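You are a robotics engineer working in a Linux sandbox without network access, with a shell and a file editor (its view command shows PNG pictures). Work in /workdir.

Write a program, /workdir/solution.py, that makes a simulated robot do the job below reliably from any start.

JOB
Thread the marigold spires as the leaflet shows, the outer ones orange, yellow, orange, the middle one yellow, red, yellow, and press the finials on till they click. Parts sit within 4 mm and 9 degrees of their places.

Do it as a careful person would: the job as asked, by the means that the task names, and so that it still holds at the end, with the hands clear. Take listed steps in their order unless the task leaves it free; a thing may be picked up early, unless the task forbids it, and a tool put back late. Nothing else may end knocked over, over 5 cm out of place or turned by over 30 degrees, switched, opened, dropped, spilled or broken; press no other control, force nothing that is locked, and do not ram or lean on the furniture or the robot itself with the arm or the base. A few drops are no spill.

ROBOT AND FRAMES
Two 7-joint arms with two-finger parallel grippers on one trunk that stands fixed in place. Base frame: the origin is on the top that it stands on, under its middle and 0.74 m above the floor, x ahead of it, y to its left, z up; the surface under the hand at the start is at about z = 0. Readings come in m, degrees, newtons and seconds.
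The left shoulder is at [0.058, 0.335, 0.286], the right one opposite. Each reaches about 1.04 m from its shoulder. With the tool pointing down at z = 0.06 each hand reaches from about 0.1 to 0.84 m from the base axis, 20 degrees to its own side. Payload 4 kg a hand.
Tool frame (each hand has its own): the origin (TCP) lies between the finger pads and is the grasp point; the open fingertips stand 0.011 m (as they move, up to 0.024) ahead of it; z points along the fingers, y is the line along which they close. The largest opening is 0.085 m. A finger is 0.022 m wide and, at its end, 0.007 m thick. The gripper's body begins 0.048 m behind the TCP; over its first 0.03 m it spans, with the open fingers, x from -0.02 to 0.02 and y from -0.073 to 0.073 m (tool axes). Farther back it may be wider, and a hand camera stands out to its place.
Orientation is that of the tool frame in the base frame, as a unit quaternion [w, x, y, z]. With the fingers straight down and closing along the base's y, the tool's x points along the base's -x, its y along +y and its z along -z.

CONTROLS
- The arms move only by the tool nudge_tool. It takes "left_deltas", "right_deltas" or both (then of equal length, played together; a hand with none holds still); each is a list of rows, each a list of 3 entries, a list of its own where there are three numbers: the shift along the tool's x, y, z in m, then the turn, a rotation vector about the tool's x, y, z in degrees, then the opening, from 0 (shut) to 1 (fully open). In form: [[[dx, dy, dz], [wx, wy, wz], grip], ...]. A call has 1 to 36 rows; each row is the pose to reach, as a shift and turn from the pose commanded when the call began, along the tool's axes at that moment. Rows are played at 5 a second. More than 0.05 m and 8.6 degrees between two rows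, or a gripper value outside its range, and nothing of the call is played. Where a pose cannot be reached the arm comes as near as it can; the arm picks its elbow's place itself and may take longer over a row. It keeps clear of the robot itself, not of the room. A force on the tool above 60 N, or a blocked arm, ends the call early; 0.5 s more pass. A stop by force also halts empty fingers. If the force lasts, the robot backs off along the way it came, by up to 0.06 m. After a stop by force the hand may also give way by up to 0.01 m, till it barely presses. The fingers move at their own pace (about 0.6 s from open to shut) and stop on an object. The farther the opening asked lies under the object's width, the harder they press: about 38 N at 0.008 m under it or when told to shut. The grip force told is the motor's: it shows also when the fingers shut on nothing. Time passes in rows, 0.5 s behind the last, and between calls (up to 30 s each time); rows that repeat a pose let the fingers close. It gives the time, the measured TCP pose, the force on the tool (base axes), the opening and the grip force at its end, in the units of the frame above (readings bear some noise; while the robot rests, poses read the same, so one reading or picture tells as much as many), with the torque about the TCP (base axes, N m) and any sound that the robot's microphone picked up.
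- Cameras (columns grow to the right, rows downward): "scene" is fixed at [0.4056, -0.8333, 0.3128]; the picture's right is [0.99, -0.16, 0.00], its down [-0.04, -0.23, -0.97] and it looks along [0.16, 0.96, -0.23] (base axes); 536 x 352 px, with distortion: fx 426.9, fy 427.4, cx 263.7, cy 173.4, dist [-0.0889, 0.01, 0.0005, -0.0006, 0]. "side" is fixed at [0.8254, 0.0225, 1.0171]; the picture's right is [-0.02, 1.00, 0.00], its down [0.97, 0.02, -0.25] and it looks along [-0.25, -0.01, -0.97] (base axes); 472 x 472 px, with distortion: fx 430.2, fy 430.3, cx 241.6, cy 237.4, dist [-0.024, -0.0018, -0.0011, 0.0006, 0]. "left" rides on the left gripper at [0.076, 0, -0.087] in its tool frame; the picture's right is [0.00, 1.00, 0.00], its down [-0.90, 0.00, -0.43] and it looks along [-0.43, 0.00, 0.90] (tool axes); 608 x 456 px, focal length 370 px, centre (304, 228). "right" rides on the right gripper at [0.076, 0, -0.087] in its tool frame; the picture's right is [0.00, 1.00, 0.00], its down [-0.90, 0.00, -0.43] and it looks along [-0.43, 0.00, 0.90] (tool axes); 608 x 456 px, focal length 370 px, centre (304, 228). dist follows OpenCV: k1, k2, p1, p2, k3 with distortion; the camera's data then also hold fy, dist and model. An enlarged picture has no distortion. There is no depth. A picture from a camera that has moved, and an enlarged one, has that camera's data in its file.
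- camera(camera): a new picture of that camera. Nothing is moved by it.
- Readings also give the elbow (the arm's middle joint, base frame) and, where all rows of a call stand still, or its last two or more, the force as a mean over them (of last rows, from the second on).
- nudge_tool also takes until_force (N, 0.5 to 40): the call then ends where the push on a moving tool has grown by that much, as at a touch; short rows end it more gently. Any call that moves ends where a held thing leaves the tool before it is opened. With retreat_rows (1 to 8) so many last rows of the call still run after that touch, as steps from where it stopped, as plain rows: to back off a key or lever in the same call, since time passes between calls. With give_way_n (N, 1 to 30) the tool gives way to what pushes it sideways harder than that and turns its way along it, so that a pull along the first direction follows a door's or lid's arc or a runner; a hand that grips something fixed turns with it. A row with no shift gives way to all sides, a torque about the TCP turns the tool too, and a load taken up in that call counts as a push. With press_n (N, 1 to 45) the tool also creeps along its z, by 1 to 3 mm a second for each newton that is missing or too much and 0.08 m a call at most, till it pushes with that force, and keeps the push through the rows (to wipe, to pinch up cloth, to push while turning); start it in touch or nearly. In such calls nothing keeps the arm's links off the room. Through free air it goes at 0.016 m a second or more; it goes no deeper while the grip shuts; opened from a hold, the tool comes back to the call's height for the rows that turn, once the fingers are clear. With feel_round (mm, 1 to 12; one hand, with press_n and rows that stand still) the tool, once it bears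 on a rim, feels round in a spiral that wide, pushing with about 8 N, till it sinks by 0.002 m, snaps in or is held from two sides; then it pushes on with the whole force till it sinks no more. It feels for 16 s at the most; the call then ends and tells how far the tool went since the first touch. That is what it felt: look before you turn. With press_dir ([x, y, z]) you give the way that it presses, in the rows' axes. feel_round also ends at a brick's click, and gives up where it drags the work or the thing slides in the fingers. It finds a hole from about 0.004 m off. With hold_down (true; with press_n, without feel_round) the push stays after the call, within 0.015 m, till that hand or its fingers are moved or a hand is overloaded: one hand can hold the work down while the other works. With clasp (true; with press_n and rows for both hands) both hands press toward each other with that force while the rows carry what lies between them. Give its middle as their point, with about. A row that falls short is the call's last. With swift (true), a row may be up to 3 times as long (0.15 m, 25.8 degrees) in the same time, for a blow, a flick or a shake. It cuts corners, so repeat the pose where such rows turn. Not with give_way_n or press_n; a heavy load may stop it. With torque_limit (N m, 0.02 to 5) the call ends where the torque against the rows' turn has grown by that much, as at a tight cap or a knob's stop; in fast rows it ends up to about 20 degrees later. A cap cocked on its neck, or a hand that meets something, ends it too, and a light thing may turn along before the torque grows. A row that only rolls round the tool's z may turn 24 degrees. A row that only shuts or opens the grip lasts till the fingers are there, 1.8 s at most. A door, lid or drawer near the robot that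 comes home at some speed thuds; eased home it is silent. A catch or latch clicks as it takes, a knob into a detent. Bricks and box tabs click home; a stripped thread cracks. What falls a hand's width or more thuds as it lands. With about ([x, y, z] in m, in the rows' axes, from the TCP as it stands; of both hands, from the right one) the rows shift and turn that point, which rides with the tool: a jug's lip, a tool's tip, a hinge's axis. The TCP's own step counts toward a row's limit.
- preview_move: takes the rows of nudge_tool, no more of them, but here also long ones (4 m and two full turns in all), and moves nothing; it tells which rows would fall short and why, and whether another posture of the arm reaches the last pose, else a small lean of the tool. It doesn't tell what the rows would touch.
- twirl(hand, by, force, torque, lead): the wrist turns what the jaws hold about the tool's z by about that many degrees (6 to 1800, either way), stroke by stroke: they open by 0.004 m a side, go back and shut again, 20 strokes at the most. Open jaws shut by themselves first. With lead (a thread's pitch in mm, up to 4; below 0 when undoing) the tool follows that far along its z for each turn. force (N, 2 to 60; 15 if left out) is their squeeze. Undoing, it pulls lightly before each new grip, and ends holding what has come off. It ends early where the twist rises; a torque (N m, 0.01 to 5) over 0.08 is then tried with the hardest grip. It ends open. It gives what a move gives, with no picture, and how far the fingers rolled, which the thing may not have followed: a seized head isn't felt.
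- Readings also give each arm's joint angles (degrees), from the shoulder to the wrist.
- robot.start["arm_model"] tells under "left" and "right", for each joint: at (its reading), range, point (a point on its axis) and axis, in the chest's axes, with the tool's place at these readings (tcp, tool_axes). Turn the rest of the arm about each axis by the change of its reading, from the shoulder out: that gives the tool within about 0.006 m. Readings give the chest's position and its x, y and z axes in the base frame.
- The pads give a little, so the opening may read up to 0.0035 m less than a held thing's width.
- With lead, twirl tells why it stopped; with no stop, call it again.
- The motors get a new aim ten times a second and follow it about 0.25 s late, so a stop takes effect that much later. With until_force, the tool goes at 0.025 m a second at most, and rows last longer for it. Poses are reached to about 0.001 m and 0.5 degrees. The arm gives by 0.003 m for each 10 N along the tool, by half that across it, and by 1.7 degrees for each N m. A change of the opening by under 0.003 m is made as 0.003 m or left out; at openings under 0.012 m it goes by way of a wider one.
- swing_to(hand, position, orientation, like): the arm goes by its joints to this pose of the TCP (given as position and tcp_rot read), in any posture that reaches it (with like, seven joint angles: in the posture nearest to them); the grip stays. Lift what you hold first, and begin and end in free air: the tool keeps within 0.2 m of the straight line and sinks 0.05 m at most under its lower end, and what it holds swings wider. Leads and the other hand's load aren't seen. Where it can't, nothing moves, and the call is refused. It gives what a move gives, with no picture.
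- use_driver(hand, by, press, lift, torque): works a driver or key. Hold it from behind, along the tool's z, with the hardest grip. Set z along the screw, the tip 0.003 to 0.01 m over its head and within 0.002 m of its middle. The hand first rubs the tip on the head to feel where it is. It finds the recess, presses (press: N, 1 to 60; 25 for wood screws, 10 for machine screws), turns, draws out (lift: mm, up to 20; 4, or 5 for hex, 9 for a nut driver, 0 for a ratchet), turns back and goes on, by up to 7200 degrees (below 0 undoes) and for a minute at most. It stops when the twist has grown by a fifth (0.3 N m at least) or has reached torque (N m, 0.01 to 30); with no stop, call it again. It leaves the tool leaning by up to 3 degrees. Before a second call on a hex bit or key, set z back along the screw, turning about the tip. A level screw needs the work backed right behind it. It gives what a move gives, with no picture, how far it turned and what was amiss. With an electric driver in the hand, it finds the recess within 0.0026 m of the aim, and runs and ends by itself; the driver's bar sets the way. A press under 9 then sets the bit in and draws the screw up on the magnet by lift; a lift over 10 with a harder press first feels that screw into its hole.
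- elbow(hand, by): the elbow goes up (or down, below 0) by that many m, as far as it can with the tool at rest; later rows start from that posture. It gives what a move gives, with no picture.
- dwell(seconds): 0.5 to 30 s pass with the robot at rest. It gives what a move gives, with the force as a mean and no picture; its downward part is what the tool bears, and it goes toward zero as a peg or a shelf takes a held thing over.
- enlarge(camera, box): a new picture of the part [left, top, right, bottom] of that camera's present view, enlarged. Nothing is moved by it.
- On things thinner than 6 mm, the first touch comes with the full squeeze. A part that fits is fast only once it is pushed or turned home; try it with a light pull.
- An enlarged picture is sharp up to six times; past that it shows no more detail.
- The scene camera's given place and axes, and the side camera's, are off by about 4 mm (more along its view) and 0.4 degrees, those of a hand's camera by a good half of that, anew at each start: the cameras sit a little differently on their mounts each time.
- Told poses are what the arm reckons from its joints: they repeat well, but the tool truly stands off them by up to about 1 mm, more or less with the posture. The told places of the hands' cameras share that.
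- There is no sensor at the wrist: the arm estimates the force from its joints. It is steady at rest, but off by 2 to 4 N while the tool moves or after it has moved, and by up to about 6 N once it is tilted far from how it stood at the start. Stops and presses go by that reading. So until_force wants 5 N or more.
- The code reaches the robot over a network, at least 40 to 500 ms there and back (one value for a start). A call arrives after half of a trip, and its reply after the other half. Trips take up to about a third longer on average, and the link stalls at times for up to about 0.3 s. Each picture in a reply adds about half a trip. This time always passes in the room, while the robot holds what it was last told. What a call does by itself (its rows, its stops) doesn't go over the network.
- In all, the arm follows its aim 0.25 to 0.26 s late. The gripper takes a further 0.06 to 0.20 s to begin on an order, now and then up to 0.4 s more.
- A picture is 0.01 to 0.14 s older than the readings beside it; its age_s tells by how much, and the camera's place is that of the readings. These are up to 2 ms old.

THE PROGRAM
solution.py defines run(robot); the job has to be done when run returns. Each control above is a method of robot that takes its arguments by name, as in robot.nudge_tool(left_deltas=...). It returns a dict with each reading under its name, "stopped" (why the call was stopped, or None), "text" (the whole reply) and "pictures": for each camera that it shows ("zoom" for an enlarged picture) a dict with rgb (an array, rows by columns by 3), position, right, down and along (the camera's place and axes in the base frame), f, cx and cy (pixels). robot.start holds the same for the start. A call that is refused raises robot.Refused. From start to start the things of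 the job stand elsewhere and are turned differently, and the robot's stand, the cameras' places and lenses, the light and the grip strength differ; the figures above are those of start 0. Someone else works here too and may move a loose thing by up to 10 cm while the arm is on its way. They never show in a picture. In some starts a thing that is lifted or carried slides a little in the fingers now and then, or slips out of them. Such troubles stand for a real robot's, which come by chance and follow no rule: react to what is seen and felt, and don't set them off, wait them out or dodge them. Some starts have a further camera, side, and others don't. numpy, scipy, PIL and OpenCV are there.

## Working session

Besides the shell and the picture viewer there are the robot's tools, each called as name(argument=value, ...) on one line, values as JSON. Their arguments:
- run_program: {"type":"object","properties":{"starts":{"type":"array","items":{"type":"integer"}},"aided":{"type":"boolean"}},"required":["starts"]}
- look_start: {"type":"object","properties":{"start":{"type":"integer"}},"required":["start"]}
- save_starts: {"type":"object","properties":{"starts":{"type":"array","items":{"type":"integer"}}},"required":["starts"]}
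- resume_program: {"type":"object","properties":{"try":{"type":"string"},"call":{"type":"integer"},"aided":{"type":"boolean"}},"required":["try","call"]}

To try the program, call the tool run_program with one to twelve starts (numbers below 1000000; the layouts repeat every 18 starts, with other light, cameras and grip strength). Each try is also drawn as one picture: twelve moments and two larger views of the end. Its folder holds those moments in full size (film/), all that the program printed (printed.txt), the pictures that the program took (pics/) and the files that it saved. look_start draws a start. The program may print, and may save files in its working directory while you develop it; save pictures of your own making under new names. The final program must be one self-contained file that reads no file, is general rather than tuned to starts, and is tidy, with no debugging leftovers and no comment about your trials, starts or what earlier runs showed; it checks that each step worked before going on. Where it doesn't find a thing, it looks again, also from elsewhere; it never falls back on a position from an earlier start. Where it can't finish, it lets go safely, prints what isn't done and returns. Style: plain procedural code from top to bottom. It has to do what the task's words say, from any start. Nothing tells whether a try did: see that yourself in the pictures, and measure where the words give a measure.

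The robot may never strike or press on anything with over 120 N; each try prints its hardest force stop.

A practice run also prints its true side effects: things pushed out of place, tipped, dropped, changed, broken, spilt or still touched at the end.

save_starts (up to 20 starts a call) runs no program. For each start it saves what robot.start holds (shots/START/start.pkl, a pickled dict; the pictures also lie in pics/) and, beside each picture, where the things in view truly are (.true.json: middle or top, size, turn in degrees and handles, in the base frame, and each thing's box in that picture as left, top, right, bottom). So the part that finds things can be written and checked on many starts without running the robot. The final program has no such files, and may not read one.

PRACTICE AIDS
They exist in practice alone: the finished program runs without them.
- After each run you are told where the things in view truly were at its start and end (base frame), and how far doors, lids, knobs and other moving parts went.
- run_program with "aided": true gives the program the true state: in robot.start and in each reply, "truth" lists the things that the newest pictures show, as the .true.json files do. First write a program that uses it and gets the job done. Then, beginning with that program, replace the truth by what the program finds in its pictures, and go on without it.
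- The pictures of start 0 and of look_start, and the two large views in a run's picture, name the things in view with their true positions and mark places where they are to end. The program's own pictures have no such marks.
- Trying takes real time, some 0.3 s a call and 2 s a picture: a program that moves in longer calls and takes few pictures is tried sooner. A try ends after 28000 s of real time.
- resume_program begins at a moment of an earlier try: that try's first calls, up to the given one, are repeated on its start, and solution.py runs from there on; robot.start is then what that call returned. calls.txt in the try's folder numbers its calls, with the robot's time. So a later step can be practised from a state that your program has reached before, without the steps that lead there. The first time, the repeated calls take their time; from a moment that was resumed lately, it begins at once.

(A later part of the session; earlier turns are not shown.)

```bash
cd /workdir; cat dev/p4_*.py dev/p5_*.py
```

```text
# ---------------------------------------------------------------- moving and looking

def pose_of(job, hand):
    w, x, y, z = job.reading[hand + "_tcp_rot"]
    return np.array(job.reading[hand + "_position"]), Rotation.from_quat([x, y, z, w]).as_matrix()


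def rows_for(job, hand, poses):
    place, axes = pose_of(job, hand)
    return [[((position - place) @ axes).tolist(),
             Rotation.from_matrix(axes.T @ rotation).as_rotvec(degrees=True).tolist(), job.grip[hand]]
            for position, rotation in poses]


def notes(job):  # dev
    return [line[:110] for line in job.reading["text"].split("\n") if not line.startswith(("left_", "right_", "chest", "time", "hardest press")) and "joints allow" not in line] or ""  # dev


def move(job, ways, **guard):
    """Takes each hand named along its poses. False if the robot stopped or fell short."""
    count = max(len(poses) for poses in ways.values())
    for first in range(0, count, 22):
        picks = range(first, min(first + 22, count))
        piece = {hand: [poses[min(i, len(poses) - 1)] for i in picks] for hand, poses in ways.items()}
        job.reading = job.robot.nudge_tool(
            **{hand + "_deltas": rows_for(job, hand, poses) for hand, poses in piece.items()}, **guard)
        job.heard += str(job.reading.get("heard", ""))
        for hand, poses in piece.items():  # dev
            log("move", hand, len(poses), poses[-1][0], "err", ((pose_of(job, hand)[0] - poses[-1][0]) * 1000).round(1), round(turn_between(pose_of(job, hand)[1], poses[-1][1]), 1), "F", job.reading[hand + "_ft_force"], job.reading[hand + "_opening"], job.reading[hand + "_finger_force"], np.round(job.reading[hand + "_joint angles"]).astype(int), "eo=%.2f" % np.linalg.norm(job.reading[hand + "_elbow"] - arm_at(hand, joints_for(hand, [pose_of(job, hand)]))[3][0]), notes(job), "t=%.0f" % job.reading["time"])  # dev
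        if job.reading["stopped"] or any(np.linalg.norm(pose_of(job, hand)[0] - poses[-1][0]) > 0.005
                                         or turn_between(pose_of(job, hand)[1], poses[-1][1]) > 2
                                         for hand, poses in piece.items()):
            return False
    return True


def go(job, hand, goal, step=0.03, **guard):
    """A straight move that settles at its end."""
    return move(job, {hand: sweep(pose_of(job, hand), goal, step=step) + [goal]}, **guard)


def feel_to(job, hand, goal):
    """A slow straight move that ends at a touch; False if it did."""
    return move(job, {hand: sweep(pose_of(job, hand), goal, step=0.005)}, until_force=6.5)


def set_fingers(job, hand, opening):
    job.grip[hand] = opening
    move(job, {hand: [pose_of(job, hand)] * 4})


def joints_of(job, hand):
    return np.array(job.reading[hand + "_joint angles"])


def swing(job, hand, joints):
    """Moves the arm by its joints to this posture, a wide swing in stages. False if the robot wouldn't."""
    start = joints_of(job, hand)
    stages = np.linspace(start, joints, 2 + int(np.abs(joints - start)[:6].max() / 60))[1:]
    for like, place, rotation in zip(stages, *arm_at(hand, stages)[:2]):
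        x, y, z, w = Rotation.from_matrix(rotation).as_quat().tolist()
        before, t0 = joints_of(job, hand), job.reading["time"]  # dev
        try:
            job.reading = job.robot.swing_to(hand=hand, position=place.tolist(), orientation=[w, x, y, z],
                                             like=like.tolist())
        except job.robot.Refused as why:
            log("REFUSED", hand, place, like.round(), why)  # dev
            return False
        log("swing", hand, place, "err", ((pose_of(job, hand)[0] - place) * 1000).round(1), "dq", (like - before).round().astype(int), "off", (joints_of(job, hand) - like).round().astype(int), "dt=%.1f" % (job.reading["time"] - t0), notes(job), "t=%.0f" % job.reading["time"])  # dev
        if job.reading["stopped"]:
            return False
    return True


def swing_over(job, hand, goal, ignore):
    """Lifts the hand into free air and swings it to over the goal, with the elbow up. False if it can't."""
    ends = [[(length, pose, joints_for(hand, [pose])[0]) for length, pose in perches(job, hand, end, ignore)]
            for end in (pose_of(job, hand), goal)]
    pairs = sorted(itertools.product(*ends), key=lambda pair: pair[0][0] + pair[1][0])
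    for most_risk in (0, 1):
        for (_, perch, first), (_, _, last) in pairs:
            if perch[0][2] > pose_of(job, hand)[0][2] - 0.005 and swing_risk(job, hand, first, last) <= most_risk:
                if np.linalg.norm(perch[0] - pose_of(job, hand)[0]) > 0.005:
                    if not move(job, {hand: sweep(pose_of(job, hand), perch)}):
                        return False
                if swing_risk(job, hand, joints_of(job, hand), last) <= most_risk:
                    log("swing risk", most_risk) if most_risk else None  # dev
                    return swing(job, hand, last)
    return False


def travel(job, hand, goal, ignore=None, then=()):
    """Goes to the goal by a free way, if the arm can reach it and the poses after it.

    The last stretch is straight; beside the spires it is slow and stops at a touch.
    Gives None where the goal is out of reach, else whether the hand arrived.
    """
    here = pose_of(job, hand)
    if (np.linalg.norm(goal[0] - here[0]) > 0.12 or turn_between(here[1], goal[1]) > 25
            or not line_is_free(job, hand, here, goal, ignore)):
        roomy = np.array([0.42, 0.2, 0.36]) * SIDES[hand], pointing_down(180)
        if not (swing_over(job, hand, goal, ignore)
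                or swing_over(job, hand, roomy, ignore) and swing_over(job, hand, goal, ignore)):
            log("no way", hand, goal[0])  # dev
            return False if job.reading["stopped"] else None
    way = sweep(pose_of(job, hand), goal) + [goal]
    verdict = job.robot.preview_move(**{hand + "_deltas": rows_for(job, hand, way + list(then))})["text"]
    if "every row is in reach" not in verdict:
        log("preview", hand, goal[0], verdict[:300])  # dev
        return None
    free = len(np.trim_zeros(~near_spires(job, hand, joints_for(hand, way)), "b"))
    return move(job, {hand: way[:free]}) and move(job, {hand: way[free:]}, until_force=15)


def travel_to_any(job, hand, options, ignore=None):
    """Travels to the first pose of the first option that can be reached. Gives that option on arrival."""
    for poses in options[:6]:
        arrived = travel(job, hand, poses[0], ignore, poses[1:])
        if arrived is not None:
            return poses if arrived else None
    return None


def survey_pose(hand, place, variant=0):
    """A pose of the survey; later variants look from a little elsewhere."""
    sign = (0, 1, -1)[variant % 3]
    position = (np.array(place[:3]) + sign * np.array([-0.02, 0.015, 0])) * SIDES[hand]
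    return position, pointing_down(180 + 25 * sign, place[3])


def rest(job, hand):
    """Takes the hand up and aside; where no way is known, straight up first."""
    goal = survey_pose(hand, SURVEY[0])
    if job.leaflet is None or not travel(job, hand, goal):
        here = pose_of(job, hand)
        go(job, hand, shifted(here, max(0.41 - here[0][2], 0) * UP), step=0.044)
        swing(job, hand, joints_for(hand, [goal])[0])


def take_turn(job, hand):
    """Makes this the working hand and gets the other one out of its way."""
    if job.hand not in (None, hand):
        rest(job, job.hand)
    job.hand = hand


def developed(job, hand, pic):
    """The picture with its colours balanced and its camera's place corrected."""
    pic = dict(pic, **{key: np.array(pic[key]) for key in ("position", "right", "down", "along")})
    pic["axes"] = np.column_stack([pic["right"], pic["down"], pic["along"]])
    pic["position"] = pic["position"] + pic["axes"] @ job.camera_error.get(hand, np.zeros(3))
    pic["image"] = (pic["rgb"] * job.gains[hand]).astype(np.float32)
    return pic


def close_up(job, hand, point, field):
    """An enlarged picture of that width of field around the point."""
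    place, axes = pose_of(job, hand)
    lens = job.lenses[hand]
    centre = project(lens, (point - place) @ axes)
    size = np.array(lens["rgb"].shape[1::-1])
    half = size / 2 * np.clip(field / pixel_size(lens, (point - place) @ axes) / size[0], 1 / 6, 1)
    centre = np.clip(centre, half, size - half)
    frame = np.round([*(centre - half), *(centre + half)]).astype(int).tolist()
    reply = job.robot.enlarge(camera=hand, box=frame)
    job.truth = reply.get("truth")  # dev
    return developed(job, hand, reply["pictures"]["zoom"])


def lens_in_tool(job, hand):
    """The hand camera's data in tool axes."""
    place, axes = pose_of(job, hand)
    pic = job.robot.start["pictures"][hand]
    return dict(pic, position=(pic["position"] - place) @ axes,
                **{key: pic[key] @ axes for key in ("right", "down", "along")})


# ---------------------------------------------------------------- finding things

def survey(job):
    """Looks the bench over from above and notes the plinth, the mats, the leaflet and the loose parts."""
    if job.hand is not None:
        rest(job, job.hand)
    job.grip = dict.fromkeys(HANDS, 1.0)
    shots = {hand: [] for hand in HANDS}
    for place in SURVEY[1:] + SURVEY[:1]:
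        poses = {hand: survey_pose(hand, place, job.surveys * (place != SURVEY[0])) for hand in HANDS}
        move(job, {hand: sweep(pose_of(job, hand), poses[hand]) + [poses[hand]] for hand in HANDS})
        for hand in HANDS:
            shots[hand].append(job.robot.camera(camera=hand)["pictures"][hand])
    job.surveys += 1
    job.gains = job.gains or {hand: colour_gains(shots[hand]) for hand in HANDS}
    pics = [developed(job, hand, pic) for hand in HANDS for pic in shots[hand]]
    plinth = spot_plinth(pics)
    if plinth is not None:
        note_plinth(job, plinth)
    if job.plinth is not None:
        job.leaflet = spot_leaflet(pics, job.plinth) or job.leaflet
    if job.leaflet is not None:
        job.mats = max(spot_mats(pics), job.mats, key=len)
        job.parts = spot_parts(pics, job.leaflet, job.rods)
    log("survey", [(part["kind"], part["foot"][:2].round(3).tolist(), round(float(part["score"]), 2)) for part in job.parts])  # dev


def note_plinth(job, plinth):
    """Takes over the plinth's place. The rods keep their order; slack is how far off a rod may be found."""
    lengthwise = plinth["axes"][:, 0]
    if job.plinth is not None and lengthwise @ (job.rods[2]["tip"] - job.rods[0]["tip"]) < 0:
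        lengthwise = -lengthwise
    job.plinth, job.plinth_moved = plinth, False
    for step, rod in zip((-1, 0, 1), job.rods):
        rod.update(tip=plinth["centre"] * [1, 1, 0] + step * ROD_PITCH * lengthwise + ROD_TIP * UP, slack=0.015)


def sight_rod(job, hand, rod):
    """The line of sight to the rod's tip as (picture, direction), or None."""
    bare = np.clip(ROD_TIP - stack_top(rod) - 0.002, 0.008, 0.03)
    pic = close_up(job, hand, rod["tip"], 0.06)
    fit = fit_shape(pic, dict(ROD, outline=np.maximum(ROD["outline"], [0, -bare])), [(rod["tip"], UP)], 0.015, 0.5)
    return fit and (pic, unit(fit["foot"] - pic["position"]))


def locate_rod(job, rod, sightings):
    """Moves the rod to where two lines of sight cross, seen from above.

    False where that is well off its noted place: it may be a neighbour on a plinth that was moved.
    """
    eyes = np.array([pic["position"] for pic, _ in sightings])
    normals = np.cross([direction for _, direction in sightings], UP)
    tip = np.array([*np.linalg.solve(normals[:, :2], dot(normals, eyes)), ROD_TIP])
    log("rod", tip, "moved", (tip - rod["tip"]) * 1000, "miss", np.linalg.norm(np.cross(tip - eyes, [d for _, d in sightings]), axis=1) * 1000)  # dev
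    if np.linalg.norm(tip - rod["tip"]) > rod["slack"]:
        return False
    rod.update(tip=tip, slack=0.006)
    return True


def calibrate(job, hand):
    """Sights a rod from all round: that gives its place and how far the hand's camera sits off its told one."""
    rod = job.rods[2 if "finial" in job.rods[1]["parts"] else 1]
    facing = azimuth(SHOULDER * SIDES[hand] - rod["tip"])
    views = np.array(list(itertools.product(range(-135, 136, 15), (10, 0, -20, -40), (0.085, 0.13))))
    rotations = np.array([pointing_down(facing + yaw, lean) for yaw, lean, _ in views])
    rows, used = [], np.zeros(len(views))
    for yaw, side in ((-110, 0.06), (-55, -0.06), (0, 0.06), (55, -0.06), (110, 0.06)):
        poses = [(rod["tip"] - rotation @ [0, side, far], rotation) for rotation, far in zip(rotations, views[:, 2])]
        costs = awkwardness(job, hand, poses, job.grip[hand]) + used + np.abs(views - [yaw, 10, 0]) @ [0.04, 0.05, 30]
        options = [[poses[i]] for i in np.argsort(costs) if np.isfinite(costs[i])]
        sighting = travel_to_any(job, hand, options[::2]) and sight_rod(job, hand, rod)
        used += 4 * (turn_between(pose_of(job, hand)[1], rotations) < 25)
        if sighting:
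            pic, direction = sighting
            level = unit(np.cross(direction, UP))
            rows += [[*normal[:2], *(-normal @ pic["axes"]), normal @ (pic["position"] - ROD_TIP * UP)]
                     for normal in (level, np.cross(direction, level))]
    # A tip is hard to make out against a marigold, so the rows that fit worst may be left out.
    while len(rows) >= 8:
        system = np.vstack([rows, 0.05 * np.eye(6)[2:5]])
        answer = np.linalg.lstsq(system[:, :5], system[:, 5], rcond=None)[0]
        misses = np.abs(np.array(rows) @ [*answer, -1])
        log("calibrate", hand, len(rows), answer[:2], "shift", (answer[:2] - rod["tip"][:2]) * 1000, answer[2:] * 1000, "miss", misses.max() * 1000)  # dev
        if misses.max() < 0.0006:
            job.camera_error[hand] = answer[2:]
            shift = np.array([*answer[:2], ROD_TIP]) - rod["tip"]
            for other in job.rods:
                other.update(tip=other["tip"] + shift, slack=0.01)
            return True
        rows.pop(misses.argmax())
    return False


def shows_colour(pic, part):
    """Whether the picture has the part's own colour where its petals or leaves should be."""
    shape = SHAPES[part["kind"]]
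    ring = np.array([[0.6, 0.8], [0.75, 0.65]]) * [shape["radius"], shape["height"]]
    pixels = project(pic, rings_of(ring, part["foot"], part["axis"])[0])
    paint = "green" if part["kind"] == "leaf" else part["kind"]
    share = sample(paints(pic)[paint].astype(np.float32), pixels[None]).mean()
    log("   colour %.2f" % share)  # dev
    return share > 0.6


def measure(job, hand, part, known):
    """The part with its pose as a close-up shows it, or None. Unless known, it may lie any way."""
    shape, centre = SHAPES[part["kind"]], middle(part)
    axes = [part["axis"]]
    if not known and part["kind"] == "finial":
        centre = centre * [1, 1, 0] + 0.018 * UP
        axes += [heading(yaw, tilt) for yaw in range(0, 360, 20) for tilt in (87, 114, 62)]
    elif not known:
        axes += [heading(yaw, 20) for yaw in range(0, 360, 60)]
    pic = close_up(job, hand, centre + (part["kind"] != "finial") * shape["height"] / 2 * part["axis"],
                   0.075 if known else 0.11)
    guesses = [(centre - axis * shape["height"] / 2, axis) for axis in axes]
    fit = fit_shape(pic, shape, guesses, 0.01 if known else 0.022, 6 if known else 15)
    if fit is None:
        return None
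    seen = dict(part, measured=True, **fit)
    log("measure", part["kind"], middle(seen), "tilt %.1f az %.0f" % (angle(seen["axis"], UP), azimuth(seen["axis"])), "truth", min([(round(1000 * float(np.linalg.norm(t["centre"] - middle(seen))), 1), ((middle(seen) - t["centre"]) * 1000).round(1).tolist(), t["tilt"]) for t in job.truth or []], default=""))  # dev
    if np.linalg.norm(middle(seen) - centre) > 0.035 or part["kind"] != "finial" and not shows_colour(pic, seen):
        return None
    return seen


def measure_lying(job, hand, part, known):
    """Renews a loose part's pose from a close-up; a slight tilt is taken for flat. False if it isn't there."""
    seen = measure(job, hand, part, known)
    if seen is None:
        return False
    if angle(seen["axis"], UP) < 7:
        shown_at = SHAPES[part["kind"]]["outline"][:, 1].mean()
        seen.update(foot=seen["foot"] + shown_at * (seen["axis"] - UP), axis=UP)
    part.update(seen)
    return True


def measure_held(job, hand):
    """Renews the held part's pose in the fingers from a close-up."""
    pose = pose_of(job, hand)
    seen = measure(job, hand, in_base(job.held, pose), True) or measure(job, hand, in_base(job.held, pose), False)
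    if seen is not None:
        job.held = in_tool(seen, pose)
        log("held", job.held["foot"] * 1000, job.held["axis"])  # dev
    return seen is not None


def inspect(job, part):
    """Brings a camera near the part and measures it, and with it any finial beside it."""
    options = []
    for hand, lean in itertools.product(HANDS, (0, 20, -42)):
        poses = [(middle(part) - 0.12 * rotation[:, 2], rotation)
                 for rotation in pointing_down(np.arange(0, 360, 15), lean)]
        costs = awkwardness(job, hand, poses, SHAPES[part["kind"]]["open"]) + abs(lean) / 10 + 2 * (hand != job.hand)
        options += [(cost + turn_between(pose_of(job, hand)[1], pose[1]) / 150, hand, pose)
                    for cost, pose in zip(costs, poses) if np.isfinite(cost)]
    options.sort(key=lambda option: option[0])
    if not options or not get_ready(job, options[0][1]):
        return False
    job.grip[job.hand] = SHAPES[part["kind"]]["open"]
    if not travel_to_any(job, job.hand, [[pose] for _, hand, pose in options if hand == job.hand][::2]):
        return False
    for other in job.parts:
        if other["kind"] == "finial" and other is not part and not other.get("measured"):
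            if np.linalg.norm(other["foot"] - part["foot"]) < 0.08:
                measure_lying(job, job.hand, other, False)
    return measure_lying(job, job.hand, part, False)


def get_ready(job, hand):
    take_turn(job, hand)
    return hand in job.camera_error or calibrate(job, hand)
```

```bash
cd /workdir; cat dev/p6_*.py
```

```text
# ---------------------------------------------------------------- the job

def still_holding(job):
    """Whether the fingers are still held apart by the part; forgets it if not."""
    if job.held is not None:
        spare = job.reading[job.hand + "_opening"] - job.grip[job.hand] * FULL_OPENING
        if spare < 0.002 or job.reading[job.hand + "_finger_force"] < 4:
            log("LOST")  # dev
            job.held = None
    return job.held is not None


def let_go(job):
    if job.held is not None:
        opening, job.held = SHAPES[job.held["kind"]]["open"], None
        set_fingers(job, job.hand, opening)


def approach(job, part, rod):
    """Brings open fingers to just short of the part. Gives the grasp, or None."""
    shape = SHAPES[part["kind"]]
    for _ in range(3):
        options, grasp = grasps(job, part, rod), None
        for option in options[:16:2]:
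            if not get_ready(job, option["hand"]):
                return None
            job.grip[job.hand] = shape["open"]
            arrived = travel(job, job.hand, backed_off(option["pose"]),
                             then=[option["pose"], shifted(option["pose"], 0.04 * UP)])
            if arrived is not None:
                grasp = option if arrived else None
                break
        before = dict(part)
        if grasp is None or not measure_lying(job, job.hand, part, True):
            return None
        log("grasp", grasp["hand"], "slant", grasp["slant"], "direct", grasp["direct"], "cost", grasp["cost"], "z", grasp["pose"][1][:, 2], "x", grasp["pose"][1][:, 0])  # dev
        poses, bites = grasp_poses(job, part, (align(before["axis"], part["axis"]) @ grasp["pose"][1])[None])
        enough = bites[0] > shape["least_bite"] - (0.0011 if grasp["direct"] else 1)
        roomy = np.isfinite(awkwardness(job, job.hand, poses, shape["open"], part)[0])
        if enough and roomy and angle(before["axis"], part["axis"]) < 10:
            return dict(grasp, pose=poses[0])
    return None


def grip(job, part, pose):
    """Goes down round the part, shuts the fingers on it and lifts it."""
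    hand = job.hand
    if not go(job, hand, backed_off(pose, 0.035)):
        return False
    feel_to(job, hand, pose)
    seen = measure(job, hand, part, True)
    if np.linalg.norm(pose_of(job, hand)[0] - pose[0]) > 0.003 or seen is None \
            or np.linalg.norm(middle(seen) - middle(part)) > 0.006:
        go(job, hand, backed_off(pose))
        return False
    job.held = in_tool(part, pose_of(job, hand))
    job.parts = [other for other in job.parts if other is not part]
    set_fingers(job, hand, SHAPES[part["kind"]]["shut"])
    if still_holding(job):
        go(job, hand, shifted(pose_of(job, hand), 0.04 * UP))
    if still_holding(job):
        return True
    set_fingers(job, hand, SHAPES[part["kind"]]["open"])
    go(job, hand, backed_off(pose_of(job, hand)))
    return False


def lay_down(job, rod):
    """Lays the held part on a mat, where it can be taken anew. False if that didn't work."""
    hand = job.hand
    for _ in range(2):
        poses = still_holding(job) and travel_to_any(job, hand, layings(job, rod))
        if poses and still_holding(job):
            feel_to(job, hand, poses[1])
            part = in_base(job.held, pose_of(job, hand))
            let_go(job)
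            go(job, hand, backed_off(pose_of(job, hand)))
            job.parts.append(dict(kind=part["kind"], foot=middle(part) * [1, 1, 0] + MAT[2] * UP, axis=UP, score=2))
            return True
    return False


def line_up(job, rod):
    """Measures the held part and the rod and brings the bore just over the tip. Gives the pose to let go in."""
    hand = job.hand
    options = sorted(placings(job, hand, job.held, rod),
                     key=lambda option: option[0] + turn_between(pose_of(job, hand)[1], option[1]) / 150
                     + 5 * sum(turn_between(failed, option[1]) < 25 for failed in rod["failed"]))
    poses = travel_to_any(job, hand, [rod_poses(job.held, rod, rotation) for _, rotation in options], rod)
    if not (still_holding(job) and poses and measure_held(job, hand)):
        return None
    rotation, poses = poses[0][1], rod_poses(job.held, rod, poses[0][1])
    if turn_between(rotation, poses[0][1]) > 12:
        return None
    rod["failed"].append(rotation)
    first = sight_rod(job, hand, rod)
    second = go(job, hand, poses[1], until_force=15) and sight_rod(job, hand, rod)
    if not (first and second and locate_rod(job, rod, [first, second])):
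        job.plinth_moved = bool(first) == bool(second)
        return None
    for _ in range(4):
        here, (over, last) = pose_of(job, hand), rod_poses(job.held, rod, rotation)[2:]
        if np.linalg.norm(over[0] - here[0]) < 0.0012 and turn_between(over[1], here[1]) < 1.2:
            return last if move(job, {hand: [over]}) else None
        level = shifted(over, max(here[0][2] - over[0][2], 0) * UP)
        move(job, {hand: sweep(here, level, step=0.03) + sweep(level, over, step=0.015) + [over]})
        if not (still_holding(job) and measure_held(job, hand)):
            return None
    return None


def lower(job, rod, last):
    """Lowers the held part over the rod; False, and back above it, unless the tip has gone into the bore."""
    hand, start = job.hand, pose_of(job, job.hand)
    least_depth = 0.0035 if job.held["kind"] == "finial" else 0.012
    for _ in range(3):
        if feel_to(job, hand, last) or not still_holding(job):
            return True
        depth = rod["tip"][2] - in_base(job.held, pose_of(job, hand))["foot"][2]
        log("stopped at depth", depth * 1000)  # dev
        if job.held["kind"] == "finial" or depth < 0.003:
            break
    if depth < least_depth:
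        go(job, hand, shifted(start, 0.01 * UP))
    return depth >= least_depth


def clicked(job):
    return "snap" in job.heard or "click" in job.heard


def press(job, most_force):
    """Presses down in short steps till there is a click, that force is reached or the hand sinks too far."""
    hand, step, steps = job.hand, 0.002, 0
    height, force = pose_of(job, hand)[0][2], job.reading[hand + "_ft_force"][2]
    while (not clicked(job) and job.reading[hand + "_ft_force"][2] - force < most_force
           and pose_of(job, hand)[0][2] > height - 0.008 and steps < 20):
        move(job, {hand: [shifted(pose_of(job, hand), -step * UP)] * 2})
        steps += 1
    strain = steps * step - (height - pose_of(job, hand)[0][2])
    go(job, hand, shifted(pose_of(job, hand), max(strain, 0) * UP))


def press_with_palm(job, rod):
    """Presses a finial that sits on its rod home with the palm of the open hand."""
    hand = job.hand
    job.grip[hand] = 1.0
    options = [[(rod["tip"] + rise * UP, rotation) for rise in (0.07, -0.025)]
               for rotation in pointing_down(np.arange(0, 360, 10))]
    costs = [awkwardness(job, hand, poses, 1.0, rod).max() for poses in options]
    poses = travel_to_any(job, hand, [options[i] for i in np.argsort(costs) if np.isfinite(costs[i])])
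    if poses:
        if not feel_to(job, hand, poses[1]):
            press(job, 50)
        go(job, hand, poses[0])


def sits_on(job, rod, kind):
    """Draws the open hand back and looks whether a part of that kind sits on top of the spire."""
    hand, here = job.hand, pose_of(job, job.hand)
    seated = dict(kind=kind, foot=rod["tip"] * [1, 1, 0] + stack_top(rod) * UP, axis=UP)
    if kind != "finial":
        go(job, hand, shifted(here, max(ROD_TIP + 0.05 - here[0][2], 0) * UP))
        return shows_colour(close_up(job, hand, middle(seated), 0.1), seated)
    go(job, hand, backed_off(here))
    seen = measure(job, hand, seated, True)
    return seen is not None and np.linalg.norm(middle(seen) - middle(seated)) < 0.012


def put_on(job, rod):
    """Puts the held part on the rod and checks it there. If that fails, the part may still be held."""
    hand, kind = job.hand, job.held["kind"]
    for _ in range(5):
        last, job.heard = line_up(job, rod), ""
        if last is not None and lower(job, rod, last):
            if kind == "finial" and still_holding(job):
                press(job, 28)
            job.held = None
        if job.plinth_moved or not still_holding(job):
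            break
    if still_holding(job) or np.linalg.norm(pose_of(job, hand)[0] - rod["tip"]) > 0.055:
        return False
    set_fingers(job, hand, SHAPES[kind]["open"])
    if not sits_on(job, rod, kind):
        return False
    for _ in range(2):
        if kind == "finial" and not clicked(job):
            press_with_palm(job, rod)
    rod.update(parts=rod["parts"] + [kind], clicked=kind == "finial" and clicked(job), failed=[])
    return True


def troubles_near(job, part):
    return [failed for place, failed in job.troubles if np.linalg.norm((place - middle(part))[:2]) < 0.02]


def thread(job, kind, rod):
    """Gets one part of that kind onto the rod, looking again whenever something isn't as expected."""
    for _ in range(12):
        parts = [part for part in job.parts if part["kind"] == kind]
        if parts:
            part = max(parts, key=lambda part: part["score"] - len(troubles_near(job, part)))
            log("=== ", kind, "rod", rod["tip"], "from", part["foot"])  # dev
            part["failed"] = [rotation for rotation in troubles_near(job, part) if rotation is not None]
            grasp = inspect(job, part) and approach(job, part, rod)
            if not (grasp and grip(job, part, grasp["pose"])):
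                job.troubles.append((middle(part), grasp["pose"][1] if grasp else None))
            elif grasp["direct"] and put_on(job, rod):
                return
            elif lay_down(job, rod) and not job.plinth_moved:
                continue
            if still_holding(job):
                raise Stuck(f"no place to lay down a part ({kind})")
        survey(job)
    raise Stuck(f"no part ({kind}) could be got onto its rod")


def run(robot):
    job = SimpleNamespace(
        robot=robot, reading=robot.start, heard="", hand=None, held=None, grip=dict.fromkeys(HANDS, 1.0),
        gains={}, camera_error={}, surveys=0, troubles=[], plinth=None, leaflet=None, mats=[], parts=[],
        rods=[dict(tip=None, parts=[], clicked=False, failed=[]) for _ in range(3)], plinth_moved=False)
    job.lenses = {hand: lens_in_tool(job, hand) for hand in HANDS}
    try:
        for hand in HANDS:
            rest(job, hand)
        while job.leaflet is None:
            if job.surveys == 3:
                raise Stuck("the plinth or the leaflet was not found")
            survey(job)
        if STAGE == "survey": return  # dev
        for hand in HANDS:
            get_ready(job, hand)
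        for layer in LAYERS:
            if STAGE == "leaves" and layer[0] != "leaf": raise Stuck("stage")  # dev
            for kind, rod in zip(layer, job.rods):
                thread(job, kind, rod)
    except (Stuck, robot.Refused) as reason:
        print("Stopped:", reason)
    if job.hand is not None:
        if still_holding(job) and not lay_down(job, job.rods[1]):
            feel_to(job, job.hand, shifted(pose_of(job, job.hand), (0.03 - pose_of(job, job.hand)[0][2]) * UP))
            let_go(job)
        rest(job, job.hand)
    for number, rod in enumerate(job.rods):
        missing = [layer[number] for layer in LAYERS[len(rod["parts"]):]]
        if missing or not rod["clicked"]:
            print(f"Not done on rod {number + 1}:", ", ".join(missing) or "no click was heard from the finial")
    print("end t=%.0f surveys %d troubles %d" % (job.reading["time"], job.surveys, len(job.troubles)))  # dev
```

run_program(starts=[1,14,23,24,26], aided=true)

```text
start 1: the program ran to its end; ended at 853 s after 574 calls; force stops 0; side effects: none; picture: runs/016_start1/film.png
truly, at the start (base frame, m): teak plinth middle [0.437, -0.096, 0.075], turned 70.0 degrees; leaf ring middle [0.354, -0.444, 0.015], turned -156.0 degrees; leaf ring middle [0.368, -0.284, 0.016], turned -80.0 degrees; leaf ring middle [0.578, -0.282, 0.016], turned -166.0 degrees; orange silk marigold middle [0.564, 0.121, 0.024], turned -176.0 degrees; yellow silk marigold middle [0.552, 0.28, 0.024], turned -136.0 degrees; orange silk marigold middle [0.558, 0.2, 0.024], turned -96.0 degrees; yellow silk marigold middle [0.472, 0.274, 0.024], turned -56.0 degrees; red silk marigold middle [0.379, 0.285, 0.024], turned -75.0 degrees; yellow silk marigold middle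 [0.405, 0.108, 0.024], turned 24.0 degrees; orange silk marigold middle [0.485, 0.114, 0.024], turned 64.0 degrees; yellow silk marigold middle [0.399, 0.188, 0.024], turned 104.0 degrees; orange silk marigold middle [0.478, 0.194, 0.024], turned 144.0 degrees; brass finial middle [0.611, -0.49, 0.012], turned 17.0 degrees; brass finial middle [0.642, -0.416, 0.01], turned 163.0 degrees; brass finial middle [0.612, -0.345, 0.011], turned -21.0 degrees
truly, at the end (base frame, m): teak plinth middle [0.437, -0.096, 0.075], turned 70.0 degrees; leaf ring middle [0.467, -0.016, 0.036], turned -168.0 degrees; leaf ring middle [0.437, -0.097, 0.036], turned -85.0 degrees; leaf ring middle [0.408, -0.176, 0.036], turned -171.0 degrees; orange silk marigold middle [0.407, -0.176, 0.124], turned 175.0 degrees; yellow silk marigold middle [0.437, -0.097, 0.06], turned -138.0 degrees; orange silk marigold middle [0.408, -0.176, 0.06], turned -98.0 degrees; yellow silk marigold middle [0.408, -0.175, 0.092], turned -59.0 degrees; red silk marigold middle [0.437, -0.096, 0.092], turned -89.0 degrees; yellow silk marigold middle [0.436, -0.096, 0.124], turned 2.0 degrees; orange silk marigold middle [0.467, -0.016, 0.124], turned 64.0 degrees; yellow silk marigold middle [0.466, -0.016, 0.092], turned 105.0 degrees; orange silk marigold middle [0.467, -0.017, 0.06], turned 145.0 degrees; brass finial middle [0.408, -0.176, 0.162], turned -53.0 degrees; brass finial middle [0.466, -0.017, 0.162], turned 50.0 degrees; brass finial middle [0.437, -0.096, 0.162], turned -21.0 degrees
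end t=853 surveys 1 troubles 0

start 14: the program ran to its end; ended at 895 s after 661 calls; force stops 0; side effects: none; picture: runs/016_start14/film.png
truly, at the start (base frame, m): teak plinth middle [0.544, 0.149, 0.075], turned 112.0 degrees; leaf ring middle [0.95, 0.149, 0.016], turned -12.0 degrees; leaf ring middle [0.898, 0.248, 0.016], turned 137.0 degrees; leaf ring middle [0.735, 0.233, 0.016], turned 59.0 degrees; orange silk marigold middle [0.354, 0.283, 0.024], turned -97.0 degrees; yellow silk marigold middle [0.195, 0.302, 0.024], turned -57.0 degrees; orange silk marigold middle [0.274, 0.293, 0.024], turned -17.0 degrees; yellow silk marigold middle [0.185, 0.223, 0.024], turned 23.0 degrees; red silk marigold middle [0.155, 0.147, 0.024], turned -2.0 degrees; yellow silk marigold middle [0.334, 0.124, 0.024], turned 103.0 degrees; orange silk marigold middle [0.344, 0.204, 0.024], turned 143.0 degrees; yellow silk marigold middle [0.255, 0.134, 0.024], turned -177.0 degrees; orange silk marigold middle [0.265, 0.213, 0.024], turned -137.0 degrees; brass finial middle [0.945, 0.348, 0.019], turned 39.0 degrees; brass finial middle [0.826, 0.39, 0.01], turned -68.0 degrees; brass finial middle [0.767, 0.405, 0.01], turned -69.0 degrees
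truly, at the end (base frame, m): teak plinth middle [0.544, 0.15, 0.075], turned 112.0 degrees; leaf ring middle [0.512, 0.229, 0.036], turned 86.0 degrees; leaf ring middle [0.543, 0.149, 0.036], turned 113.0 degrees; leaf ring middle [0.575, 0.071, 0.036], turned 59.0 degrees; orange silk marigold middle [0.576, 0.071, 0.06], turned -89.0 degrees; yellow silk marigold middle [0.544, 0.151, 0.124], turned -161.0 degrees; orange silk marigold middle [0.512, 0.229, 0.124], turned 81.0 degrees; yellow silk marigold middle [0.575, 0.07, 0.092], turned 20.0 degrees; red silk marigold middle [0.543, 0.15, 0.092], turned -127.0 degrees; yellow silk marigold middle [0.512, 0.228, 0.092], turned 131.0 degrees; orange silk marigold middle [0.576, 0.071, 0.124], turned 143.0 degrees; yellow silk marigold middle [0.545, 0.149, 0.06], turned -172.0 degrees; orange silk marigold middle [0.513, 0.228, 0.06], turned -130.0 degrees; brass finial middle [0.512, 0.229, 0.162], turned -166.0 degrees; brass finial middle [0.575, 0.071, 0.162], turned -75.0 degrees; brass finial middle [0.544, 0.15, 0.162], turned 165.0 degrees
end t=895 surveys 1 troubles 0

start 23: the program ran to its end; ended at 1196 s after 808 calls; force stops 0; side effects: none; picture: runs/016_start23/film.png
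truly, at the start (base frame, m): teak plinth middle [0.503, 0.013, 0.075], turned 122.0 degrees; leaf ring middle [0.478, -0.277, 0.008], turned 142.0 degrees; leaf ring middle [0.314, -0.288, 0.016], turned 70.0 degrees; leaf ring middle [0.195, -0.187, 0.016], turned 163.0 degrees; orange silk marigold middle [0.755, 0.093, 0.024], turned 147.0 degrees; yellow silk marigold middle [0.842, 0.227, 0.024], turned -173.0 degrees; orange silk marigold middle [0.798, 0.16, 0.024], turned -133.0 degrees; yellow silk marigold middle [0.775, 0.27, 0.024], turned -93.0 degrees; red silk marigold middle [0.726, 0.342, 0.024], turned 78.0 degrees; yellow silk marigold middle [0.621, 0.18, 0.024], turned -13.0 degrees; orange silk marigold middle [0.688, 0.136, 0.024], turned 27.0 degrees; yellow silk marigold middle [0.664, 0.247, 0.024], turned 67.0 degrees; orange silk marigold middle [0.731, 0.203, 0.024], turned 107.0 degrees; brass finial middle [0.371, -0.299, 0.019], turned 148.0 degrees; brass finial middle [0.349, -0.203, 0.019], turned 178.0 degrees; brass finial middle [0.395, -0.132, 0.019], turned -22.0 degrees
truly, at the end (base frame, m): teak plinth middle [0.503, 0.013, 0.075], turned 122.0 degrees; leaf ring middle [0.459, 0.084, 0.036], turned 161.0 degrees; leaf ring middle [0.548, -0.06, 0.036], turned 48.0 degrees; leaf ring middle [0.504, 0.012, 0.036], turned 165.0 degrees; orange silk marigold middle [0.549, -0.06, 0.124], turned 126.0 degrees; yellow silk marigold middle [0.502, 0.012, 0.124], turned 121.0 degrees; orange silk marigold middle [0.458, 0.086, 0.124], turned -1.0 degrees; yellow silk marigold middle [0.459, 0.084, 0.092], turned -107.0 degrees; red silk marigold middle [0.503, 0.013, 0.092], turned 80.0 degrees; yellow silk marigold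 middle [0.504, 0.012, 0.06], turned -19.0 degrees; orange silk marigold middle [0.547, -0.059, 0.06], turned 12.0 degrees; yellow silk marigold middle [0.547, -0.059, 0.092], turned 58.0 degrees; orange silk marigold middle [0.457, 0.085, 0.06], turned 102.0 degrees; brass finial middle [0.503, 0.013, 0.162], turned -45.0 degrees; brass finial middle [0.548, -0.06, 0.162], turned -152.0 degrees; brass finial middle [0.458, 0.085, 0.162], turned 45.0 degrees
end t=1196 surveys 6 troubles 3

start 24: the program ran to its end; ended at 933 s after 641 calls; force stops 0; side effects: none; picture: runs/016_start24/film.png
truly, at the start (base frame, m): teak plinth middle [0.499, 0.069, 0.075], turned -124.0 degrees; leaf ring middle [0.188, -0.171, 0.014], turned 19.0 degrees; leaf ring middle [0.305, -0.202, 0.016], turned 97.0 degrees; leaf ring middle [0.404, -0.321, 0.013], turned -29.0 degrees; orange silk marigold middle [0.746, 0.118, 0.024], turned 131.0 degrees; yellow silk marigold middle [0.867, 0.222, 0.024], turned 171.0 degrees; orange silk marigold middle [0.807, 0.17, 0.024], turned -149.0 degrees; yellow silk marigold middle [0.815, 0.283, 0.024], turned -109.0 degrees; red silk marigold middle [0.736, 0.372, 0.024], turned 102.0 degrees; yellow silk marigold middle [0.642, 0.24, 0.024], turned -29.0 degrees; orange silk marigold middle [0.694, 0.179, 0.024], turned 11.0 degrees; yellow silk marigold middle [0.703, 0.292, 0.024], turned 51.0 degrees; orange silk marigold middle [0.755, 0.231, 0.024], turned 91.0 degrees; brass finial middle [0.249, -0.135, 0.018], turned 1.0 degrees; brass finial middle [0.346, -0.141, 0.018], turned -151.0 degrees; brass finial middle [0.536, -0.238, 0.011], turned 125.0 degrees
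truly, at the end (base frame, m): teak plinth middle [0.499, 0.069, 0.075], turned -124.0 degrees; leaf ring middle [0.547, 0.139, 0.036], turned 27.0 degrees; leaf ring middle [0.499, 0.068, 0.036], turned 107.0 degrees; leaf ring middle [0.452, -0.002, 0.036], turned -48.0 degrees; orange silk marigold middle [0.451, -0.002, 0.124], turned 125.0 degrees; yellow silk marigold middle [0.5, 0.069, 0.124], turned 174.0 degrees; orange silk marigold middle [0.546, 0.14, 0.124], turned -139.0 degrees; yellow silk marigold middle [0.452, -0.003, 0.092], turned -163.0 degrees; red silk marigold middle [0.499, 0.069, 0.092], turned 97.0 degrees; yellow silk marigold middle [0.546, 0.138, 0.092], turned -35.0 degrees; orange silk marigold middle [0.452, -0.002, 0.06], turned 23.0 degrees; yellow silk marigold middle [0.499, 0.069, 0.06], turned 58.0 degrees; orange silk marigold middle [0.546, 0.138, 0.06], turned 92.0 degrees; brass finial middle [0.452, -0.002, 0.162], turned -130.0 degrees; brass finial middle [0.499, 0.069, 0.162], turned 147.0 degrees; brass finial middle [0.546, 0.14, 0.162], turned -99.0 degrees
end t=933 surveys 3 troubles 1

start 26: the program ran to its end; ended at 822 s after 556 calls; force stops 0; side effects: none; picture: runs/016_start26/film.png
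truly, at the start (base frame, m): teak plinth middle [0.499, 0.008, 0.075], turned 83.0 degrees; leaf ring middle [0.718, -0.257, 0.015], turned 65.0 degrees; leaf ring middle [0.464, -0.308, 0.013], turned 91.0 degrees; leaf ring middle [0.543, -0.268, 0.016], turned 10.0 degrees; orange silk marigold middle [0.664, 0.229, 0.024], turned -171.0 degrees; yellow silk marigold middle [0.64, 0.387, 0.024], turned -131.0 degrees; orange silk marigold middle [0.652, 0.308, 0.024], turned -91.0 degrees; yellow silk marigold middle [0.561, 0.375, 0.024], turned -51.0 degrees; red silk marigold middle [0.459, 0.371, 0.024], turned -10.0 degrees; yellow silk marigold middle [0.506, 0.204, 0.024], turned 29.0 degrees; orange silk marigold middle [0.585, 0.216, 0.024], turned 69.0 degrees; yellow silk marigold middle [0.494, 0.283, 0.024], turned 109.0 degrees; orange silk marigold middle [0.573, 0.295, 0.024], turned 149.0 degrees; brass finial middle [0.641, -0.404, 0.018], turned 12.0 degrees; brass finial middle [0.653, -0.352, 0.018], turned 135.0 degrees; brass finial middle [0.702, -0.134, 0.01], turned -109.0 degrees
truly, at the end (base frame, m): teak plinth middle [0.499, 0.008, 0.075], turned 83.0 degrees; leaf ring middle [0.51, 0.092, 0.036], turned 58.0 degrees; leaf ring middle [0.5, 0.008, 0.036], turned 98.0 degrees; leaf ring middle [0.489, -0.076, 0.036], turned 2.0 degrees; orange silk marigold middle [0.489, -0.077, 0.06], turned -178.0 degrees; yellow silk marigold middle [0.5, 0.008, 0.06], turned -111.0 degrees; orange silk marigold middle [0.509, 0.092, 0.124], turned -94.0 degrees; yellow silk marigold middle [0.509, 0.093, 0.092], turned -55.0 degrees; red silk marigold middle [0.499, 0.008, 0.092], turned -23.0 degrees; yellow silk marigold middle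 [0.499, 0.009, 0.124], turned 12.0 degrees; orange silk marigold middle [0.488, -0.075, 0.124], turned 76.0 degrees; yellow silk marigold middle [0.489, -0.076, 0.092], turned 109.0 degrees; orange silk marigold middle [0.511, 0.092, 0.06], turned 157.0 degrees; brass finial middle [0.488, -0.076, 0.162], turned 130.0 degrees; brass finial middle [0.499, 0.008, 0.162], turned 128.0 degrees; brass finial middle [0.509, 0.093, 0.162], turned 9.0 degrees
end t=822 surveys 1 troubles 0
```

```bash
cd /workdir; cat dev/rep.py | head -60; cat dev/ev.sh; python3 dev/rep.py 016
```

```text
import sys,glob,re,numpy as np,collections
for d in sorted(glob.glob(f'/workdir/runs/{sys.argv[1]}_*'),key=lambda d:int(d.split('start')[1])):
    L=open(d+'/log.txt').read().split('\n');C=collections.Counter();E=collections.defaultdict(list);ag=collections.defaultdict(list);k=None
    for i,l in enumerate(L):
        for key in ('===','LOST','preview','no way','survey','lay down','elbow off','stopped at depth','rod '):
            if l.startswith(key): C[key.strip()]+=1
        if l.startswith('grasp') and 'direct False' in l: C['indirect']+=1
        if l.startswith('move') and ('snap' in l or 'click' in l): C['snap']+=1
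        if l.startswith('move') and 'thud' in l: C['thud']+=1
        m=re.match(r'measure (\w+) .* truth \(([\d.]+),',l)
        if m:
            k='mari' if m[1] in('orange','yellow','red') else m[1]
            E[k].append(float(m[2]))
        m=re.match(r'   fit .* agree ([\d.]+)',l)
        if m: ag['a'].append(float(m[1]))
    print(d.split('/')[-1],dict(C),{k:'%.1f/%.1f'%(np.median(v),max(v)) for k,v in E.items()},'agree',np.sort(ag['a'])[:3],[l.split('] [')[1] for l in L if l.startswith('calibrate')])
#!/bin/bash
# key events of a run folder, leaving out parts that went smoothly
python3 - "$@" <<'PY'
import sys,re
L=open(f'/workdir/runs/{sys.argv[1]}/log.txt').read().split('\n');w=int(sys.argv[2]) if len(sys.argv)>2 else 150
blocks=[[]]
for i,l in enumerate(L):
    if l.startswith('==='): blocks.append([])
    if l.startswith(('===','LOST','no way','survey','lay down','grasp','rod ','plinth','stopped','note')) or 'thud' in l or 'fall short' in l and l.startswith('move'): blocks[-1].append((i+1,l))
for b in blocks[1:]:
    ks=[l.split()[0] for _,l in b]
    if [k for k in ks if k!='stopped']==['===','grasp','rod'] and 'direct True' in b[1][1]: continue
    for i,l in b: print(i,l[:w])
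PY
016_start1 {'survey': 1, '===': 17, 'rod': 15, 'indirect': 2, 'snap': 3} {'finial': '1.1/1.9', 'leaf': '1.0/1.7', 'mari': '1.0/2.5'} agree [0.6  0.65 0.69] ['1.336, -0.4132, -1.4756] miss 0.3184', '0.3281, 0.2966, -3.1595] miss 0.3991']
016_start14 {'survey': 1, '===': 18, 'rod': 17, 'indirect': 3, 'stopped at depth': 6, 'snap': 3} {'leaf': '0.7/1.2', 'mari': '2.0/5.5', 'finial': '0.7/1.9'} agree [0.48 0.51 0.52] ['2.6809, -0.9366, -1.7341] miss 0.7562', '2.7067, -0.6145, -2.0765] miss 0.2229', '2.4622, -1.3849, 1.3192] miss 0.6261', '2.5814, -1.3457, 0.7301] miss 0.1411']
016_start23 {'survey': 6, '===': 21, 'rod': 17, 'stopped at depth': 1, 'snap': 3, 'LOST': 1, 'indirect': 1} {'finial': '1.6/11.0', 'leaf': '1.1/2.3', 'mari': '1.4/3.8'} agree [0.36 0.46 0.51] ['0.5338, -0.6543, 7.0406] miss 0.1644', '1.0973, -2.5501, -0.8172] miss 0.1509']
016_start24 {'survey': 3, '===': 17, 'rod': 16, 'no way': 1, 'stopped at depth': 2, 'snap': 3} {'leaf': '0.9/1.5', 'finial': '0.9/2.5', 'mari': '1.0/2.3'} agree [0.03 0.51 0.61] ['1.1651, -1.7224, 1.8771] miss 0.1587', '0.0201, 0.2898, -3.1542] miss 0.152']
016_start26 {'survey': 1, '===': 15, 'rod': 16, 'stopped at depth': 2, 'snap': 3} {'leaf': '1.2/1.7', 'mari': '1.1/3.3', 'finial': '1.1/1.8'} agree [0.51 0.52 0.64] ['0.77, -0.0245, 0.5342] miss 0.272', '-2.1064, -0.7622, -1.762] miss 0.0841']
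```

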